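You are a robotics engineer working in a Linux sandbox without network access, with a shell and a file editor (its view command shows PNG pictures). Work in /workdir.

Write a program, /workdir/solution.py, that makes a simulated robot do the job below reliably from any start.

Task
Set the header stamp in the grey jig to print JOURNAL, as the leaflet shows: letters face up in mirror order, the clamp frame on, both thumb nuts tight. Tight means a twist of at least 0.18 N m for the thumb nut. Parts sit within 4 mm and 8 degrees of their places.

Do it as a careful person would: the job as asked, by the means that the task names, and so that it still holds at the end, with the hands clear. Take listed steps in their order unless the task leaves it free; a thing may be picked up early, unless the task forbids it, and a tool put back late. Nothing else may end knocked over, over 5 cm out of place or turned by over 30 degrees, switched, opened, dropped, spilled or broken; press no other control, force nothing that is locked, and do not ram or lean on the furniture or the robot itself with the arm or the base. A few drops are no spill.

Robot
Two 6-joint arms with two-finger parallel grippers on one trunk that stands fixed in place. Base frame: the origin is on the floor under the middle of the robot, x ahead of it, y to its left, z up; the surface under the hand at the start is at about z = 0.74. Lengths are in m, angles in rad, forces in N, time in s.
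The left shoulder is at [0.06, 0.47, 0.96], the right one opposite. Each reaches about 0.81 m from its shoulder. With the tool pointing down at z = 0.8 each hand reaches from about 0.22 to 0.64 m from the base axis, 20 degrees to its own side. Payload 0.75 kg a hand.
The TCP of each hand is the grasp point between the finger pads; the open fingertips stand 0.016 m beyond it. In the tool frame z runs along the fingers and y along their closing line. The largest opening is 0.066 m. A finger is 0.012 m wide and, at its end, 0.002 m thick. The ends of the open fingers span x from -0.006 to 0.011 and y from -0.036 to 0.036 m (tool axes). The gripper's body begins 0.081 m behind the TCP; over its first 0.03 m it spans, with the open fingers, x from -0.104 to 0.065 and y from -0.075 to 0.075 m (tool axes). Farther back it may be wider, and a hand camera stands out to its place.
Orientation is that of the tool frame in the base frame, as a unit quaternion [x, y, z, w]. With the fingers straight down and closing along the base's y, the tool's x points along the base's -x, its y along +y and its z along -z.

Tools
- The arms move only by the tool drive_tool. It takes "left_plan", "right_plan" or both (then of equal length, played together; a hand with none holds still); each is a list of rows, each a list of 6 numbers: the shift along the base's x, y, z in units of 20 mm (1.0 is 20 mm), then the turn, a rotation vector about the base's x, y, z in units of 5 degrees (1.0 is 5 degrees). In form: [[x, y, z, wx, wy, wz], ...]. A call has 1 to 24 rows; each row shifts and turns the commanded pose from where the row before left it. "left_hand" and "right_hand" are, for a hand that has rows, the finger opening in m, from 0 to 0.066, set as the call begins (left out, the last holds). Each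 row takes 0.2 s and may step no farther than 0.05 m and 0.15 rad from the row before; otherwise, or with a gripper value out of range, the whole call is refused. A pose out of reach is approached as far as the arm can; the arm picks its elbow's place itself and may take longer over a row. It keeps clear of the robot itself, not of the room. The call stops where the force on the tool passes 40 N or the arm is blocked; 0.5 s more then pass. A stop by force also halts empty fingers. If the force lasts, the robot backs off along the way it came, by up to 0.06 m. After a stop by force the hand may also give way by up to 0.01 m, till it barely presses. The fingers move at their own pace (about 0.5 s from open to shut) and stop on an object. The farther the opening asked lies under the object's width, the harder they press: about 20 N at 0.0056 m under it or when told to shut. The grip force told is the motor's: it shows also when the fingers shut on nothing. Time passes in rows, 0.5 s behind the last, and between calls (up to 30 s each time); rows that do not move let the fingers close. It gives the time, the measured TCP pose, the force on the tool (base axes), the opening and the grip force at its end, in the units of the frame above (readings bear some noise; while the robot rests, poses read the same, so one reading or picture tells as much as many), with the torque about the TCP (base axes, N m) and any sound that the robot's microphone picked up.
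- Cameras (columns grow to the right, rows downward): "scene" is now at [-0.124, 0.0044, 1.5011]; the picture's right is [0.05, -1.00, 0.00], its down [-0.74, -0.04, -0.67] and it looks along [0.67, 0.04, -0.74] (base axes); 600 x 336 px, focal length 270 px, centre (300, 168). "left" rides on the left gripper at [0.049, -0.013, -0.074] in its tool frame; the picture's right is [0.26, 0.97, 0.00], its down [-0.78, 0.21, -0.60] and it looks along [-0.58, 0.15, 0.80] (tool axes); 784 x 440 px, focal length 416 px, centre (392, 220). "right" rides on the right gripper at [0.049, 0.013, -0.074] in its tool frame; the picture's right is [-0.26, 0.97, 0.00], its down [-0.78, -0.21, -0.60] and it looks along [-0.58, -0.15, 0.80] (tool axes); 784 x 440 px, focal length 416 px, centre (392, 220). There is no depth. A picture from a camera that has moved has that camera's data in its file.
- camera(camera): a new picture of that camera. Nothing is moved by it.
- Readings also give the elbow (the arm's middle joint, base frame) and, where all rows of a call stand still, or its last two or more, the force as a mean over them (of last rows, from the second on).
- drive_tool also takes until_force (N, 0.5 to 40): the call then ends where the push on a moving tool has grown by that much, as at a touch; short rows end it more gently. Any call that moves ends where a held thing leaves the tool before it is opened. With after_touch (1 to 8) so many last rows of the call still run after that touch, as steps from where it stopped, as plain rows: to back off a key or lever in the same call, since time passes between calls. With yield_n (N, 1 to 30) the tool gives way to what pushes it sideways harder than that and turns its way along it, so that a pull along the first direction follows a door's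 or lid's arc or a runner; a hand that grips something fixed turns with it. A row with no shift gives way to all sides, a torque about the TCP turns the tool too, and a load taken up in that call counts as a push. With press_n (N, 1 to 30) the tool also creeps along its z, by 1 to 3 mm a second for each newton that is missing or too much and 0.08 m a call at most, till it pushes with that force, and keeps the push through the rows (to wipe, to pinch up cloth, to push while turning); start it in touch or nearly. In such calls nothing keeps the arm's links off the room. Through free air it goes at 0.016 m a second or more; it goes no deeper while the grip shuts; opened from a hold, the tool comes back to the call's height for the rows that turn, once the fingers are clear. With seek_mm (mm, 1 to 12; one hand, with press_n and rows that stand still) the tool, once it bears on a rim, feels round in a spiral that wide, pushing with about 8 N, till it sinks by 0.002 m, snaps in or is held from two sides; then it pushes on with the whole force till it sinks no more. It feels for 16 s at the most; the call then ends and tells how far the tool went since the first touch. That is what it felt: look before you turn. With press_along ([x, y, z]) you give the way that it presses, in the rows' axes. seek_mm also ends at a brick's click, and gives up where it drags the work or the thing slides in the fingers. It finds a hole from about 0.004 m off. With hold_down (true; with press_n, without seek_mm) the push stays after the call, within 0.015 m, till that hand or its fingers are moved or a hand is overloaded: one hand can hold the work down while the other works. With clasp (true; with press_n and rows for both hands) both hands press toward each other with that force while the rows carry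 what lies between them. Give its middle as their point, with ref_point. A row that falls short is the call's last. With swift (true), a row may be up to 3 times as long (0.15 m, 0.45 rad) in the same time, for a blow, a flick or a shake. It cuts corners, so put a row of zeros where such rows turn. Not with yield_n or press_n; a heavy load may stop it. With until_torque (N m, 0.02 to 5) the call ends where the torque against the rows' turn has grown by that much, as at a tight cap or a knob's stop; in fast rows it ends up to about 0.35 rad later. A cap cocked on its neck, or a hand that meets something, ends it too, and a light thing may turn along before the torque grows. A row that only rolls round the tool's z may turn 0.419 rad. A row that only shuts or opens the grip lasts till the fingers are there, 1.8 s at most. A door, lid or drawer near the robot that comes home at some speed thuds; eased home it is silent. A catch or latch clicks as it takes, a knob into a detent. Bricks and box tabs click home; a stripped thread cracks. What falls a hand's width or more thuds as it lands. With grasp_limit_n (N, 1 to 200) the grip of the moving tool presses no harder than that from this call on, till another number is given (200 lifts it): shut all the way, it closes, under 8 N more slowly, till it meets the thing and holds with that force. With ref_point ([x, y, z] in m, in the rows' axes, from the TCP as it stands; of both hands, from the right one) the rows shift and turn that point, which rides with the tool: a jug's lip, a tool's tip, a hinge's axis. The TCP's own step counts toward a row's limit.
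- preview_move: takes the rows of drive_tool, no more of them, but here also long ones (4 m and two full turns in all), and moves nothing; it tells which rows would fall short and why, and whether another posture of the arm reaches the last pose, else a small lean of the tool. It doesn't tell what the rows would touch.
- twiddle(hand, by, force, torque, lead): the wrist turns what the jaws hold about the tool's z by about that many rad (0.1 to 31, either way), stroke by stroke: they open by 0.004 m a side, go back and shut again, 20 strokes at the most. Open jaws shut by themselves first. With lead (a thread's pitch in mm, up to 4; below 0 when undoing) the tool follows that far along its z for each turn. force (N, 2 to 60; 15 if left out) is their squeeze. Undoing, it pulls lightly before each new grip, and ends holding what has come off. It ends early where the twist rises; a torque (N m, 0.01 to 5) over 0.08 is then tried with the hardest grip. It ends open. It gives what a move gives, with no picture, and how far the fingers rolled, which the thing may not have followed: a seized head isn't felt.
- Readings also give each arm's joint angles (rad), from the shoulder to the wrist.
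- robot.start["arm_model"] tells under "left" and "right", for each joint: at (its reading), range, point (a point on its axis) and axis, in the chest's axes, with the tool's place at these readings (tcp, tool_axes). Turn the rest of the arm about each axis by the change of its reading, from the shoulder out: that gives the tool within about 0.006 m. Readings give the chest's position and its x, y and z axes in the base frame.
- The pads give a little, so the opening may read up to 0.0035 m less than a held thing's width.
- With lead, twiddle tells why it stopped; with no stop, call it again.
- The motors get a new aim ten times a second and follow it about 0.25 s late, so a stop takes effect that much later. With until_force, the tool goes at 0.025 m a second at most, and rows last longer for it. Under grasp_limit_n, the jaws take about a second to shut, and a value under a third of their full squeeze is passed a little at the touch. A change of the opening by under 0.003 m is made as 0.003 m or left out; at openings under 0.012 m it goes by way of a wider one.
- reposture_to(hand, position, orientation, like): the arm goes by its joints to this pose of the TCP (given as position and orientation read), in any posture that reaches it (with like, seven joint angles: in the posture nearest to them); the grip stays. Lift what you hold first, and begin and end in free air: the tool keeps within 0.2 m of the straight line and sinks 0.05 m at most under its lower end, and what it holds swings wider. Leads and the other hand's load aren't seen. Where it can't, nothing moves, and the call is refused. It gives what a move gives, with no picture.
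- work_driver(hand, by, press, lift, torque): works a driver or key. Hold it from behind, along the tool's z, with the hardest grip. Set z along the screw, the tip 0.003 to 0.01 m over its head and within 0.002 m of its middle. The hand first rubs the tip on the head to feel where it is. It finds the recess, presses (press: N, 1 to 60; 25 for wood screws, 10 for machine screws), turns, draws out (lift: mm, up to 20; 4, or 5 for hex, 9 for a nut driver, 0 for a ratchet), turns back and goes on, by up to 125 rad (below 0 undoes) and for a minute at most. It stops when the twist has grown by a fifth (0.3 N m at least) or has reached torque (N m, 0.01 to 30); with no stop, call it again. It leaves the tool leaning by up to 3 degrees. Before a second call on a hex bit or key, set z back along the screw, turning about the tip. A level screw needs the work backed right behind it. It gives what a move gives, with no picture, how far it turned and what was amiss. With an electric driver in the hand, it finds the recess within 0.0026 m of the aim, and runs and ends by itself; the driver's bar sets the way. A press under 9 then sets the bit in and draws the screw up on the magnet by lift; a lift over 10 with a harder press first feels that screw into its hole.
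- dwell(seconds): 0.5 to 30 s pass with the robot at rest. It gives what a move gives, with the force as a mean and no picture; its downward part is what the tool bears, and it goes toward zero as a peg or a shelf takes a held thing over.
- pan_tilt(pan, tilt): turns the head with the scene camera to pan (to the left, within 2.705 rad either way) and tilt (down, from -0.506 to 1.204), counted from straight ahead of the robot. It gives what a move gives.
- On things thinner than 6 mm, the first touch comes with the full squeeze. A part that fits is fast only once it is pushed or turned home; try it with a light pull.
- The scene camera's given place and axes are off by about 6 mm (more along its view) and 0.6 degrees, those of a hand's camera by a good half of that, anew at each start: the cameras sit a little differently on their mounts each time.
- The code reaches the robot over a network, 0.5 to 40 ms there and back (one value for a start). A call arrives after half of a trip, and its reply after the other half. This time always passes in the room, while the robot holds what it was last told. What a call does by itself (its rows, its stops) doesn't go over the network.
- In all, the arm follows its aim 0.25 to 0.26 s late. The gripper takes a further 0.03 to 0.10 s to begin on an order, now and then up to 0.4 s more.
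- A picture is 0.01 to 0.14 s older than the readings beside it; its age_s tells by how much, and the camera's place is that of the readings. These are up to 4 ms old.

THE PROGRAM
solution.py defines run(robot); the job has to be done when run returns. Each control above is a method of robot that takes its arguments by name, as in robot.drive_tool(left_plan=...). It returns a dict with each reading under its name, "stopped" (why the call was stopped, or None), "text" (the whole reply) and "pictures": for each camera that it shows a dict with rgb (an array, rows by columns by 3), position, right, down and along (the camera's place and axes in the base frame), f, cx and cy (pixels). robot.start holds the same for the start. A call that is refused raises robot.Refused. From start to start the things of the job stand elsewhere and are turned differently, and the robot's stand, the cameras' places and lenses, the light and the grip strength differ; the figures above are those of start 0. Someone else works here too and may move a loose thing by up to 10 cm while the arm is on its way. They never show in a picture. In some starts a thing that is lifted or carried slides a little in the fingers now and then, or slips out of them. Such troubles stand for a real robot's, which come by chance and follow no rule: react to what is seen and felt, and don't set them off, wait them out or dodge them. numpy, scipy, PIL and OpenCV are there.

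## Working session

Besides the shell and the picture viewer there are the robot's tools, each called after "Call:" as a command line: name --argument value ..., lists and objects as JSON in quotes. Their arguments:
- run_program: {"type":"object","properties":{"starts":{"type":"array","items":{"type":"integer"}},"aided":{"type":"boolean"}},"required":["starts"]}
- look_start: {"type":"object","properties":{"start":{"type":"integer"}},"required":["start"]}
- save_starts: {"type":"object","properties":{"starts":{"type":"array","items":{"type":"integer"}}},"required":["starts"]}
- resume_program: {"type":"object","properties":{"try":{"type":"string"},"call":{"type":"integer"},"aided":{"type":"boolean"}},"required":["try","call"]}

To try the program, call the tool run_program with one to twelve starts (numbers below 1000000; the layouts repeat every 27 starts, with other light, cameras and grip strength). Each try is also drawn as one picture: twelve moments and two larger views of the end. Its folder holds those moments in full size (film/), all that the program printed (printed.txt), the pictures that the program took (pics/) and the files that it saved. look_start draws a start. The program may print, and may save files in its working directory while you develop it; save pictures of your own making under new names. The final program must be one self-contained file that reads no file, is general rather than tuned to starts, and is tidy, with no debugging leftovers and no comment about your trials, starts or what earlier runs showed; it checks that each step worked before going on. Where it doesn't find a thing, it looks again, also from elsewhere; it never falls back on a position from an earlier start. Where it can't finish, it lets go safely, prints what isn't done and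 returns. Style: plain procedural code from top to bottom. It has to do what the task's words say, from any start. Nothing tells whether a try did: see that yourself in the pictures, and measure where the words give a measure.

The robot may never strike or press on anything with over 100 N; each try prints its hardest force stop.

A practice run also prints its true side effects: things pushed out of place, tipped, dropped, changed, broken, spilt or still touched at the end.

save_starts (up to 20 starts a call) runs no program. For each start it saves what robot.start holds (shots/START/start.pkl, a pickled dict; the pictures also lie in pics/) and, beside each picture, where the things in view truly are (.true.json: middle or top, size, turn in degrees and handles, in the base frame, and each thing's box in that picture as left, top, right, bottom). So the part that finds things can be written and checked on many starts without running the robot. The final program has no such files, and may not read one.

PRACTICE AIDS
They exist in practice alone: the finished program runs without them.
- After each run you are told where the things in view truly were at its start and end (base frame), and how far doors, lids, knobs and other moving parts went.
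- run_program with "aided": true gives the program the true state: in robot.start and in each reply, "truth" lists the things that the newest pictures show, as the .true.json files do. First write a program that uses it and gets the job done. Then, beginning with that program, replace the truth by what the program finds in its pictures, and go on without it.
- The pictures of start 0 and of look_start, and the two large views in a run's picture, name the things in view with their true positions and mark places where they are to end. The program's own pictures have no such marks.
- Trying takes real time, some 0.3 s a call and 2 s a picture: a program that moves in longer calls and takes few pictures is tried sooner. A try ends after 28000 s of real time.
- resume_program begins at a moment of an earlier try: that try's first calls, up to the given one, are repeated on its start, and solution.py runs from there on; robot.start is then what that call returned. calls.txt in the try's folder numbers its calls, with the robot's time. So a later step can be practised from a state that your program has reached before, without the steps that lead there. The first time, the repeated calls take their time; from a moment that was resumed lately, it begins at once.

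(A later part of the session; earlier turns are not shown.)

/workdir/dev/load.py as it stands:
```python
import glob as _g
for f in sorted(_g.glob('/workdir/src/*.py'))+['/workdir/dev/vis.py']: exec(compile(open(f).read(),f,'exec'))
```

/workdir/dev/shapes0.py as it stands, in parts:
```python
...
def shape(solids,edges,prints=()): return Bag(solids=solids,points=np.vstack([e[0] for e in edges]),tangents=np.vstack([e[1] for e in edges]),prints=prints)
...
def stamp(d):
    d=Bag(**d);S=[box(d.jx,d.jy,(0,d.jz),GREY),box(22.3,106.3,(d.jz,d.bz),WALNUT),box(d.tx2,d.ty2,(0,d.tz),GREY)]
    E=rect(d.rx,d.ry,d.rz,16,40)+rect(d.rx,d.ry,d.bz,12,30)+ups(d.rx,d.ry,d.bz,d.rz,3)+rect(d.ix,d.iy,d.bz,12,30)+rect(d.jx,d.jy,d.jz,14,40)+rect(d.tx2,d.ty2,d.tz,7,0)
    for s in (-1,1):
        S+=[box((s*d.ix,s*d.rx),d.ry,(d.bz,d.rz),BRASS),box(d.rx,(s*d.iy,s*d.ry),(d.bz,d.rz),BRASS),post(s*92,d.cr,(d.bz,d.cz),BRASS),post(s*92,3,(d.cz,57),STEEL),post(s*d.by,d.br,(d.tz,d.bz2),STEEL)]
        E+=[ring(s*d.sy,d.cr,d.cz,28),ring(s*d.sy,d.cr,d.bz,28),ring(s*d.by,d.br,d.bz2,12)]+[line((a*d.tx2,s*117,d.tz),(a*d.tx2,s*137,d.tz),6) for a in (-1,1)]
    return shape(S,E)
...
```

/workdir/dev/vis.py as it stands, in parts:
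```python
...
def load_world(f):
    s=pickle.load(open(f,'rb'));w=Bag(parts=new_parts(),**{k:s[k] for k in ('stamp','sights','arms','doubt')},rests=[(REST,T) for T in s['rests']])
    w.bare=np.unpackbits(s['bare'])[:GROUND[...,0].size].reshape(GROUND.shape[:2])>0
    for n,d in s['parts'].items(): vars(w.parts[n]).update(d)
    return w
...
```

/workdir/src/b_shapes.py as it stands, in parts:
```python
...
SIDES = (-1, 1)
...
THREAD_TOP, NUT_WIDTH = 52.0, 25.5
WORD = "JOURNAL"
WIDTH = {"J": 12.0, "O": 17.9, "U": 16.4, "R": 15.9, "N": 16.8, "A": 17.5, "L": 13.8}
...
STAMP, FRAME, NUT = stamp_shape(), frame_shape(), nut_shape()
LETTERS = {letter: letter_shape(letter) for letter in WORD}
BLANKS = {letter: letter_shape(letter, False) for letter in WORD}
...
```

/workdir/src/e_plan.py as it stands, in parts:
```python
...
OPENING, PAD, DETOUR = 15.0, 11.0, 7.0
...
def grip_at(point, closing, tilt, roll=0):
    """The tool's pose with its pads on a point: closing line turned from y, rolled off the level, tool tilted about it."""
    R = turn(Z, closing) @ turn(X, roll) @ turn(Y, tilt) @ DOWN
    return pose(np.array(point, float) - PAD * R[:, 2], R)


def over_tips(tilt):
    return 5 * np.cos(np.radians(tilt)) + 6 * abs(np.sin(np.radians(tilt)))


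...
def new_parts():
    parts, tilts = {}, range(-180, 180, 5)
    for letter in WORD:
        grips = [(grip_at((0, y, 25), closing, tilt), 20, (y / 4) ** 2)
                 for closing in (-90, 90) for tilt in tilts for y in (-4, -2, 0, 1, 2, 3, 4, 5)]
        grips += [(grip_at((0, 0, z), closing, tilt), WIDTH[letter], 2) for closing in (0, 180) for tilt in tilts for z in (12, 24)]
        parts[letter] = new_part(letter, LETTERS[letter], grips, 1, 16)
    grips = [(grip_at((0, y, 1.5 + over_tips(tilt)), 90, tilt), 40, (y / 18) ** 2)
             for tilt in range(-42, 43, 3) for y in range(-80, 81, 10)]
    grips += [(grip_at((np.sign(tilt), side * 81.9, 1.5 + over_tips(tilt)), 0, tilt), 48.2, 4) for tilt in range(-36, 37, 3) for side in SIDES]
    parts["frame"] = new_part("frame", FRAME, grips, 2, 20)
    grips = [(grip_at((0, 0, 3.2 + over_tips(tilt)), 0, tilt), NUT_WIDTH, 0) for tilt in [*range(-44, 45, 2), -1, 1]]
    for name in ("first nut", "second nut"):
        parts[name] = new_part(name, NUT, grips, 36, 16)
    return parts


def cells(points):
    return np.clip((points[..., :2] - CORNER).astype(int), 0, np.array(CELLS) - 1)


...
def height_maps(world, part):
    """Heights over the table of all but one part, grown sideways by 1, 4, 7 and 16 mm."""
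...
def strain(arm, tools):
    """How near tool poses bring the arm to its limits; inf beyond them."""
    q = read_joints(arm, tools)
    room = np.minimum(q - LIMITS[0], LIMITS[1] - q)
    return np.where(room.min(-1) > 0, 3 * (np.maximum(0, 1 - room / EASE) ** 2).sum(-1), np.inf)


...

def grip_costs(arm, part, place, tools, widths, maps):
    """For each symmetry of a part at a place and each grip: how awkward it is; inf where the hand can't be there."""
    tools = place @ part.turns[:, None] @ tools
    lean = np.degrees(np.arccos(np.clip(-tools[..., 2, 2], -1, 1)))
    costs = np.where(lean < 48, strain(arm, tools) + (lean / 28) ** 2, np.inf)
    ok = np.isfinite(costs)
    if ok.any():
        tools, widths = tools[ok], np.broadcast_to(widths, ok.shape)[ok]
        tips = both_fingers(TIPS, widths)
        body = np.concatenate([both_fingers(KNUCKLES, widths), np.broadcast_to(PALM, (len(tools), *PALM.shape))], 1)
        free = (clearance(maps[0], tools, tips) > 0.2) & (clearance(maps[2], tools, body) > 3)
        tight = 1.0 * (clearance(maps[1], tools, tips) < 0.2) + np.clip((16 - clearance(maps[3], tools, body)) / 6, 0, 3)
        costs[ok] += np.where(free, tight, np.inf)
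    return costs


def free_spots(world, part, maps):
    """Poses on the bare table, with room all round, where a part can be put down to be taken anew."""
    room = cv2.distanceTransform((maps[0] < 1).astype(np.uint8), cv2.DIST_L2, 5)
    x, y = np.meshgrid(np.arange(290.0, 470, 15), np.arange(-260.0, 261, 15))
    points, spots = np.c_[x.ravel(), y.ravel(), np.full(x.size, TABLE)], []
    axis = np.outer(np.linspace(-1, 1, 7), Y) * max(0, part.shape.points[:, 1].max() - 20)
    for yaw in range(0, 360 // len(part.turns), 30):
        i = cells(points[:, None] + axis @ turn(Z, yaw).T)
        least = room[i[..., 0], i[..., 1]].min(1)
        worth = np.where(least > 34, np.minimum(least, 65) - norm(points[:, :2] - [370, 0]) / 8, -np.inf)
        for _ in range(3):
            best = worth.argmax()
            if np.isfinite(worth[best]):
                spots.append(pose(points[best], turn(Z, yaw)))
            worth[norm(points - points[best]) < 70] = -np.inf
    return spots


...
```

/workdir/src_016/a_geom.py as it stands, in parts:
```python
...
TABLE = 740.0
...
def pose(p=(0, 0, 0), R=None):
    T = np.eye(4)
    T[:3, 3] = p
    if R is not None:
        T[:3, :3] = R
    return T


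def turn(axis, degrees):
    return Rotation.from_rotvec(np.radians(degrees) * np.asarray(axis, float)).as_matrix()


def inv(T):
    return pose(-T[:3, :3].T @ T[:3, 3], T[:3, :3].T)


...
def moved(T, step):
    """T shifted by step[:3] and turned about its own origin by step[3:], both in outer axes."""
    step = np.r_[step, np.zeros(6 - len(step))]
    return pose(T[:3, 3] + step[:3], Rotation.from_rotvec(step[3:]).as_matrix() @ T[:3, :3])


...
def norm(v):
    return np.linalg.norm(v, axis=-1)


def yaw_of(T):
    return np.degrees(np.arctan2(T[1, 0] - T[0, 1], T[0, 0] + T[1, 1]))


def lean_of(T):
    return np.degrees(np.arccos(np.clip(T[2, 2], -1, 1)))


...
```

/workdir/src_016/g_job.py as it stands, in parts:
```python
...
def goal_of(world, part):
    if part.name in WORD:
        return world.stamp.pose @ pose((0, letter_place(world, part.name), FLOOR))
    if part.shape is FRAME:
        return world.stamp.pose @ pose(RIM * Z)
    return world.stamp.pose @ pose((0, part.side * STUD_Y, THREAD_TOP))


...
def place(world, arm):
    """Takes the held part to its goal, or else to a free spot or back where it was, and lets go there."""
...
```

View /workdir/v/a.png

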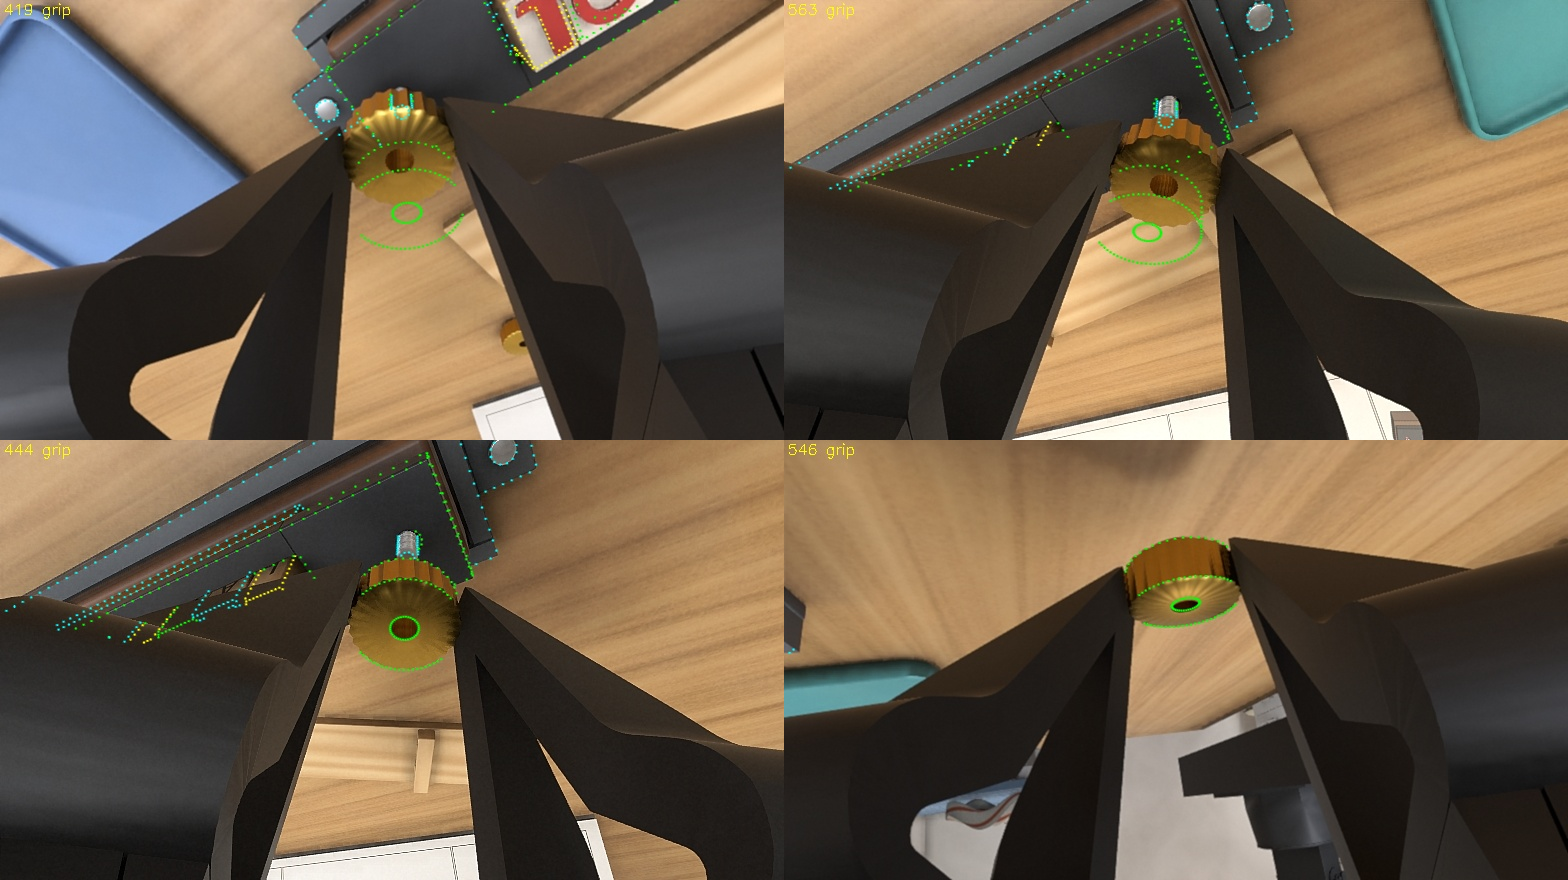

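```bash
cd /workdir && python3 - <<'E'
p='src/e_plan.py';s=open(p).read()
def rep(a,b):
    global s
    assert a in s,a
    s=s.replace(a,b)
rep('''        grips = [(grip_at((0, y, 25), closing, tilt), 20, (y / 4) ** 2)
                 for closing in (-90, 90) for tilt in tilts for y in (-4, -2, 0, 1, 2, 3, 4, 5)]
        grips += [(grip_at((0, 0, z), closing, tilt), WIDTH[letter], 2) for closing in (0, 180) for tilt in tilts for z in (12, 24)]
''','''        grips = [(grip_at((0, y, 25), closing, tilt), 20, (y / 4) ** 2)
                 for closing in (-90, 90) for tilt in tilts for y in (-7, -4, -2, 0, 1, 2, 3, 4, 5, 7)]
        grips += [(grip_at((x, 0, z), closing, tilt), WIDTH[letter], 2 + (x / 5) ** 2)
                  for closing in (0, 180) for tilt in tilts for x in (-5, 0, 5) for z in (12, 24)]
''')
rep('''    grips = [(grip_at((0, 0, 3.2 + over_tips(tilt)), 0, tilt), NUT_WIDTH, 0) for tilt in [*range(-44, 45, 2), -1, 1]]
''','''    grips = [(grip_at((0, 0, 3.2 + over_tips(tilt)), 0, tilt), NUT_WIDTH, 0) for tilt in [*range(-52, 53, 2), -1, 1]]
    grips += [(grip_at((0, 0, 8.5 if tilt < 125 else 11.5 - over_tips(tilt)), 0, side * tilt), NUT_WIDTH, 0)
              for tilt in range(56, 181, 4) for side in SIDES]
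''')
rep('''    lean = np.degrees(np.arccos(np.clip(-tools[..., 2, 2], -1, 1)))
    costs = np.where(lean < 48, strain(arm, tools) + (lean / 28) ** 2, np.inf)
    ok = np.isfinite(costs)
''','''    costs, ok = np.full(tools.shape[:2], np.inf), slant(tools) < 53
    costs[ok] = strain(arm, tools[ok]) + (slant(tools[ok]) / 28) ** 2
    ok = np.isfinite(costs)
''')
rep('''def grip_costs(''','''def slant(tools):
    return np.degrees(np.arccos(np.clip(-tools[..., 2, 2], -1, 1)))


def grip_costs(''')
old=s[s.index('def free_spots('):]
new='''def free_spots(part, maps, yaws):
    """Poses on the bare table, with room all round, where a part can be put down to be taken anew."""
    room = cv2.distanceTransform((maps[0] < 1).astype(np.uint8), cv2.DIST_L2, 5)
    x, y = np.meshgrid(np.arange(290.0, 470, 15), np.arange(-260.0, 261, 15))
    points, spots = np.c_[x.ravel(), y.ravel(), np.full(x.size, TABLE)], []
    axis = np.outer(np.linspace(-1, 1, 7), Y) * max(0, part.shape.points[:, 1].max() - 20)
    for yaw in yaws:
        i = cells(points[:, None] + axis @ turn(Z, yaw).T)
        least = room[i[..., 0], i[..., 1]].min(1)
        worth = np.where(least > 34, np.minimum(least, 65) - norm(points[:, :2] - [370, 0]) / 8, -np.inf)
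        for _ in range(3):
            best = worth.argmax()
            if np.isfinite(worth[best]):
                spots.append(pose(points[best], turn(Z, yaw)))
            worth[norm(points - points[best]) < 70] = -np.inf
    return spots


def lying(part, spot, R):
    """The pose of a part that is turned by R and touches the table at a spot."""
    points = part.shape.points @ R.T
    return spot @ pose(-np.r_[(points.min(0) + points.max(0))[:2] / 2, points[:, 2].min()], R)


def stopovers(world, part, maps, endings):
    """Poses at which to let a part go on the table, each with the cost of going on from there.

    A fallen part may be let go a little aslant, to tip upright, or lying, to be turned further with the next grip."""
    upright = [np.eye(3)] + [turn(axis, 13 * side) for axis in (X, Y) for side in SIDES if part.fallen]
    ways = [(upright, endings, 360 // len(part.turns))]
    if part.fallen:
        raising = np.where(slant(part.tools) < 56, DETOUR + 5 + (slant(part.tools) / 28) ** 2 + part.efforts, np.inf)
        sides = [turn(X, 90)] if part.shape is NUT else [turn(axis, angle * side) for axis, angle in ((X, 90), (Y, 100)) for side in SIDES]
        ways += [([R], [raising, raising], 360) for R in sides]
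    for turns, later, yaws in ways:
        for spot in free_spots(part, maps, range(0, yaws, 30)):
            onward = min((grip_costs(arm, part, lying(part, spot, turns[0]), part.tools[ok], part.widths[ok], maps) + costs[ok]).min(initial=np.inf)
                         for arm, costs in zip(world.arms, later) for ok in [np.isfinite(costs)])
            for R in turns if np.isfinite(onward) else ():
                yield lying(part, spot, R), onward + DETOUR


def cheapest_way(world, part, maps, tools, widths, beginnings, leeway, direct):
    """The best of these grips and where to take the part with it: to its goal, or first to a free spot."""
    def at_goal(arm, tools, widths):
        return grip_costs(arm, part, part.goal @ pose(leeway), tools, widths, maps) + (slant(tools) / part.fuss) ** 2

    def consider(best, arm, place, costs, final):
        total = beginnings[arm.name].min(0) + costs.min(0)
        k = total.argmin()
        if total[k] >= best.cost:
            return best
        return Bag(cost=total[k], arm=arm, width=widths[k], final=final, place=place @ part.turns[costs[:, k].argmin()],
                   grip=inv(part.turns[beginnings[arm.name][:, k].argmin()] @ tools[k]))

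    best, arms = Bag(cost=np.inf), [arm for arm in world.arms if np.isfinite(beginnings[arm.name]).any()]
    for arm in arms if direct and not part.fallen else ():
        best = consider(best, arm, part.goal, at_goal(arm, tools, widths), True)
    if best.cost > DETOUR and arms:
        endings = [np.minimum(at_goal(arm, part.tools, part.widths).min(0), np.where(slant(part.tools) < 30, 25, np.inf))
                   + part.efforts for arm in world.arms]
        for spot, onward in stopovers(world, part, maps, endings):
            for arm in arms if onward < best.cost else ():
                best = consider(best, arm, spot, grip_costs(arm, part, moved(spot, leeway[2] * Z), tools, widths, maps) + onward, False)
    return best


def plan_pick(world, part):
    """Where no grip is quite free, the fingers may come to rest on what lies beside the part."""
    maps = height_maps(world, part)
    for give in (0, 4, 9):
        lower = [np.maximum(heights - give, 0) for heights in maps]
        picks = {arm.name: grip_costs(arm, part, part.pose, part.tools, part.widths, lower) + part.efforts for arm in world.arms}
        ok = np.isfinite(np.vstack(list(picks.values()))).any(0)
        plan = cheapest_way(world, part, maps, part.tools[ok], part.widths[ok], {name: c[:, ok] for name, c in picks.items()}, Z, True)
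        if np.isfinite(plan.cost):
            break
    return plan


def plan_place(world, arm, direct):
    holds = {other.name: np.full((1, 1), 0 if other is arm else np.inf) for other in world.arms}
    leeway = (0, 2.5 * (arm.load.name in WORD), 3.5)
    return cheapest_way(world, arm.load, height_maps(world, arm.load), inv(arm.grip)[None], np.array([arm.width]), holds, leeway, direct)
'''
s=s.replace(old,new)
open(p,'w').write(s)
E
cat dev/p1.py; cat > dev/p2.py <<'E'
exec(open('dev/load.py').read())
rng=np.random.default_rng(int(sys.argv[1]));kind=sys.argv[2]
for n in range(int(sys.argv[3])):
    w=load_world(['runs/015_start9/state_124.pkl','runs/015_start22/state_127.pkl'][n%2] if kind!='nut' else ['runs/015_start9/state_387.pkl','runs/015_start22/state_267.pkl'][n%2])
    p=w.parts['first nut' if kind=='nut' else 'R'];p.fallen=True
    if kind!='nut': p.shape=BLANKS['R']
    p.pose=None;maps=height_maps(w,p)
    while True:
        xy=np.r_[rng.uniform(260,560),w.stamp.pose[1,3]+rng.uniform(-300,300),TABLE]
        if maps[3][tuple(cells(xy))]<12: break
    R=[turn(X,180),turn(X,90)][rng.integers(2)] if kind=='nut' else [turn(X,90),turn(X,-90),turn(Y,100),turn(Y,-100)][rng.integers(4)]
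    p.pose=lying(p,pose(xy+Z*(0 if maps[0][tuple(cells(xy))]<1 else 3),turn(Z,rng.uniform(0,360))),R);out=f'{xy[:2].round()} lean {lean_of(p.pose):.0f}:'
    for k in range(6):
        p.goal=goal_of(w,p);t=time.time();pl=plan_pick(w,p)
        if not np.isfinite(pl.cost): out+=' NONE';break
        out+=f" [{pl.arm.name[0]} c{pl.cost:.0f} {slant(p.pose@inv(pl.grip)):.0f}>{slant(pl.place@inv(pl.grip)):.0f} lean {lean_of(pl.place):.0f} {time.time()-t:.0f}s]"
        if pl.final: break
        p.pose=pl.place
        if lean_of(p.pose)<20:
            p.fallen=False;p.pose=pose([*p.pose[:2,3],TABLE],turn(Z,yaw_of(p.pose)));p.shape=NUT if kind=='nut' else LETTERS['R']
    print(out,flush=True)
E
export OMP_NUM_THREADS=1; python3 dev/p2.py 1 R 16 > v/R.txt 2>&1 & python3 dev/p2.py 1 nut 12; wait; cat v/R.txt
```

```text
exec(open('dev/load.py').read())
lay=pickle.load(open('dev/lay.pkl','rb'))
def mkworld(s):
    w=Bag(parts=new_parts(),rests=[],bare=(GROUND[...,0]>228))
    w.arms=[Bag(name=n,shoulder=np.array([60,470*sd,960.0]),errors=np.zeros(15),load=None) for n,sd in SHOULDER_SIDE.items()]
    P=lambda t,z:pose((t['centre'][0]*1000,t['centre'][1]*1000,z),turn(Z,t['yaw']+90))
    w.stamp=Bag(pose=pose((515,20,740)));nuts=['first nut','second nut'];ls=[]
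    w.parts["first nut"].side, w.parts["second nut"].side = SIDES
    for t in lay[s]:
        if 'stamp block' in t['name']: w.stamp.pose=P(t,740)
        if 'clamp frame' in t['name']: w.parts['frame'].pose=P(t,754);w.rests=[(REST,P(t,754))]
        if 'thumb nut' in t['name'] and nuts: w.parts[nuts.pop(0)].pose=P(t,740)
        if 'tray' in t['name']:
            T=P(t,740);w.bare&=~(np.abs(carry(inv(T),GROUND)[...,:2])<(75,60)).all(-1)
            for n,(x,y) in (dict(J=(-33,-25),A=(-33,25),N=(33,-25),L=(33,25)) if 'teal' in t['name'] else dict(O=(-33,25),R=(-33,-25),U=(33,25))).items(): w.parts[n].pose=T@pose((x,y,4))
    return w
if __name__=='__main__':
  for s in map(int,sys.argv[1:]):
    w=mkworld(s);out=[];t0=time.time()
    for n,p in w.parts.items():
        p.goal=goal_of(w,p)
        if p.pose is not None:
          txt=n[0]+':'
          for leg in range(3):
            pl=plan_pick(w,p)
            if not np.isfinite(pl.cost): txt+='FAIL';break
            T=p.pose@inv(pl.grip);txt+=f"{pl.arm.name[0]}{pl.cost:.0f}/{np.degrees(np.arccos(-T[2,2])):.0f}"+(f"@{inv(pl.grip)[1,3]+PAD*inv(pl.grip)[1,2]:.0f}" if n=='frame' else '')
            if pl.final: break
            p.pose=pl.place;txt+='>'
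          out.append(txt)
        p.pose=p.goal if p.shape is not NUT else moved(p.goal,-12*Z)
    print(s,' '.join(out),f'{time.time()-t0:.0f}s',flush=True)
[414. 237.] lean 180: NONE
[ 354. -128.] lean 180: NONE
[383.  -3.] lean 180: NONE
[ 396. -302.] lean 180: NONE
[ 321. -176.] lean 180: NONE
[406. 206.] lean 90: [l c11 38>53 lean 13 2s] [r c0 0>0 lean 0 1s]
[ 343. -237.] lean 180: NONE
[295.  -8.] lean 90: [r c11 38>55 lean 13 3s] [r c0 1>1 lean 0 1s]
[444. 217.] lean 180: NONE
[ 398. -345.] lean 180: NONE
[338. 171.] lean 90: [l c11 39>55 lean 13 2s] [r c0 1>1 lean 0 1s]
[ 486. -293.] lean 90: [r c24 2>90 lean 90 2s] [l c11 42>35 lean 13 2s] [r c0 0>0 lean 0 1s]
[414. 238.] lean 90: [l c16 40>37 lean 13 4s] [r c5 15>15 lean 0 1s]
[ 354. -128.] lean 90: [r c13 40>37 lean 13 4s] [r c2 0>0 lean 0 1s]
[383.  -3.] lean 90: [r c16 40>37 lean 13 3s] [r c5 15>15 lean 0 1s]
[ 396. -302.] lean 90: [r c15 30>47 lean 13 3s] [r c2 0>0 lean 0 1s]
[ 321. -175.] lean 90: [r c16 30>47 lean 13 3s] [r c5 15>15 lean 0 1s]
[548.  53.] lean 100: [l c36 35>35 lean 100 4s] [r c15 45>42 lean 13 3s] [r c2 0>0 lean 0 1s]
[ 343. -236.] lean 90: [r c16 35>42 lean 13 3s] [r c5 15>15 lean 0 1s]
[295.  -8.] lean 100: [l c17 45>42 lean 13 3s] [r c2 0>0 lean 0 1s]
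[444. 218.] lean 90: [l c18 35>42 lean 13 3s] [r c5 15>15 lean 0 1s]
[ 398. -345.] lean 90: [r c13 40>37 lean 13 4s] [r c2 0>0 lean 0 1s]
[338. 171.] lean 100: [l c19 45>42 lean 13 3s] [r c5 15>15 lean 0 1s]
[ 486. -294.] lean 100: [r c30 0>0 lean 100 3s] [r c15 45>42 lean 13 3s] [r c2 0>0 lean 0 1s]
[465. 140.] lean 100: [l c21 40>47 lean 13 3s] [r c5 15>15 lean 0 1s]
[ 317. -333.] lean 90: [r c25 10>10 lean 90 3s] [r c12 40>37 lean 13 3s] [r c2 0>0 lean 0 1s]
[518. 193.] lean 90: [l c28 0>0 lean 90 3s] [r c16 40>37 lean 13 3s] [r c5 15>15 lean 0 1s]
[262.   5.] lean 90: [r c12 35>42 lean 13 3s] [r c2 0>0 lean 0 1s]
```

```bash
cd /workdir && sed -i 's/else 11.5 - over_tips(tilt))/else 11.5 - over_tips(180 - tilt))/; s/for tilt in range(56, 181, 4) for side in SIDES/for tilt in range(56, 181, 2) for side in SIDES/' src/e_plan.py && sed -i 's/{slant(pl.place@inv(pl.grip)):.0f}/{min(slant(pl.place@p.turns@inv(pl.grip))):.0f}/' dev/p2.py && export OMP_NUM_THREADS=1; python3 dev/p1.py 2 9 14 16 20 21 1 6 > v/R.txt 2>&1 & python3 dev/p2.py 1 nut 12; wait; cat v/R.txt
```

```text
[414. 237.] lean 180: [l c31 40>50 lean 90 3s] [l c11 38>39 lean 13 2s] [r c0 1>1 lean 0 1s]
[ 354. -128.] lean 180: [r c31 40>50 lean 90 2s] [l c11 33>45 lean 13 2s] [r c0 0>0 lean 0 1s]
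[383.  -3.] lean 180: [l c31 40>50 lean 90 2s] [l c11 38>39 lean 13 2s] [r c0 1>1 lean 0 1s]
[ 396. -302.] lean 180: [r c31 40>50 lean 90 2s] [l c11 33>45 lean 13 2s] [r c0 0>0 lean 0 1s]
[ 321. -176.] lean 180: [r c31 40>50 lean 90 2s] [l c11 39>39 lean 13 2s] [r c0 1>1 lean 0 1s]
[406. 206.] lean 90: [l c11 38>39 lean 13 2s] [r c0 0>0 lean 0 1s]
[ 343. -237.] lean 180: [r c31 40>50 lean 90 2s] [l c11 39>39 lean 13 2s] [r c0 1>1 lean 0 1s]
[295.  -8.] lean 90: [r c11 38>39 lean 13 2s] [r c0 1>1 lean 0 1s]
[444. 217.] lean 180: [l c31 40>50 lean 90 2s] [l c11 38>39 lean 13 2s] [r c0 1>1 lean 0 1s]
[ 398. -345.] lean 180: [r c31 40>50 lean 90 2s] [l c11 33>45 lean 13 2s] [r c0 0>0 lean 0 1s]
[338. 171.] lean 90: [l c11 39>39 lean 13 2s] [r c0 1>1 lean 0 1s]
[ 486. -293.] lean 90: [r c25 20>0 lean 90 2s] [r c11 42>35 lean 13 2s] [r c0 0>0 lean 0 1s]
2 J:l8/0>r1/10 O:r3/10 U:r4/15 R:r6/15 N:l9/30 A:l6/25 L:l5/20 f:r21/30@-82>r4/15@-10 f:l8/22>r0/2 s:l3/20 16s
9 J:l8/0>r1/10 O:r3/10 U:r4/15 R:r6/15 N:l9/30 A:l6/25 L:l5/20 f:r20/27@-82>r4/15@10 f:l8/18>r0/2 s:r12/38 16s
14 J:l10/0>r3/20 O:r8/20 U:r13/25 R:r12/0>l5/20 N:l4/15 A:l3/10 L:l3/10 f:r22/33@-82>l4/18@10 f:l8/1>r1/8 s:l8/34 18s
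/workdir/dev/p1.py:27: RuntimeWarning: invalid value encountered in arccos
  T=p.pose@inv(pl.grip);txt+=f"{pl.arm.name[0]}{pl.cost:.0f}/{np.degrees(np.arccos(-T[2,2])):.0f}"+(f"@{inv(pl.grip)[1,3]+PAD*inv(pl.grip)[1,2]:.0f}" if n=='frame' else '')
16 J:r7/25 O:r1/0 U:r1/0 R:r1/5 N:l8/0>r1/0 A:l9/0>r2/0 L:l6/20 f:r4/18@-10 f:l7/12>r0/nan s:r3/20 13s
20 J:l10/nan>r3/20 N:l4/15 A:l3/15 L:l3/10 f:l17/21@82>l4/18@-10 f:l8/0>r1/8 10s
21 J:r3/15 O:r1/0 U:r1/0 R:r1/5 N:l8/0>r1/0 A:l7/25 L:l5/20 f:r10/30@-20 f:l7/0>r0/0 s:r2/16 12s
1 J:l4/20 O:r3/10 U:r4/15 R:r6/15 N:l2/5 A:l1/5 L:l1/5 f:r10/30@-20 f:r5/28 6s
6 J:l4/20 O:r3/10 U:r4/15 R:r6/15 N:l2/5 A:l1/5 L:l1/5 f:l6/21@20 f:l5/26 7s
```

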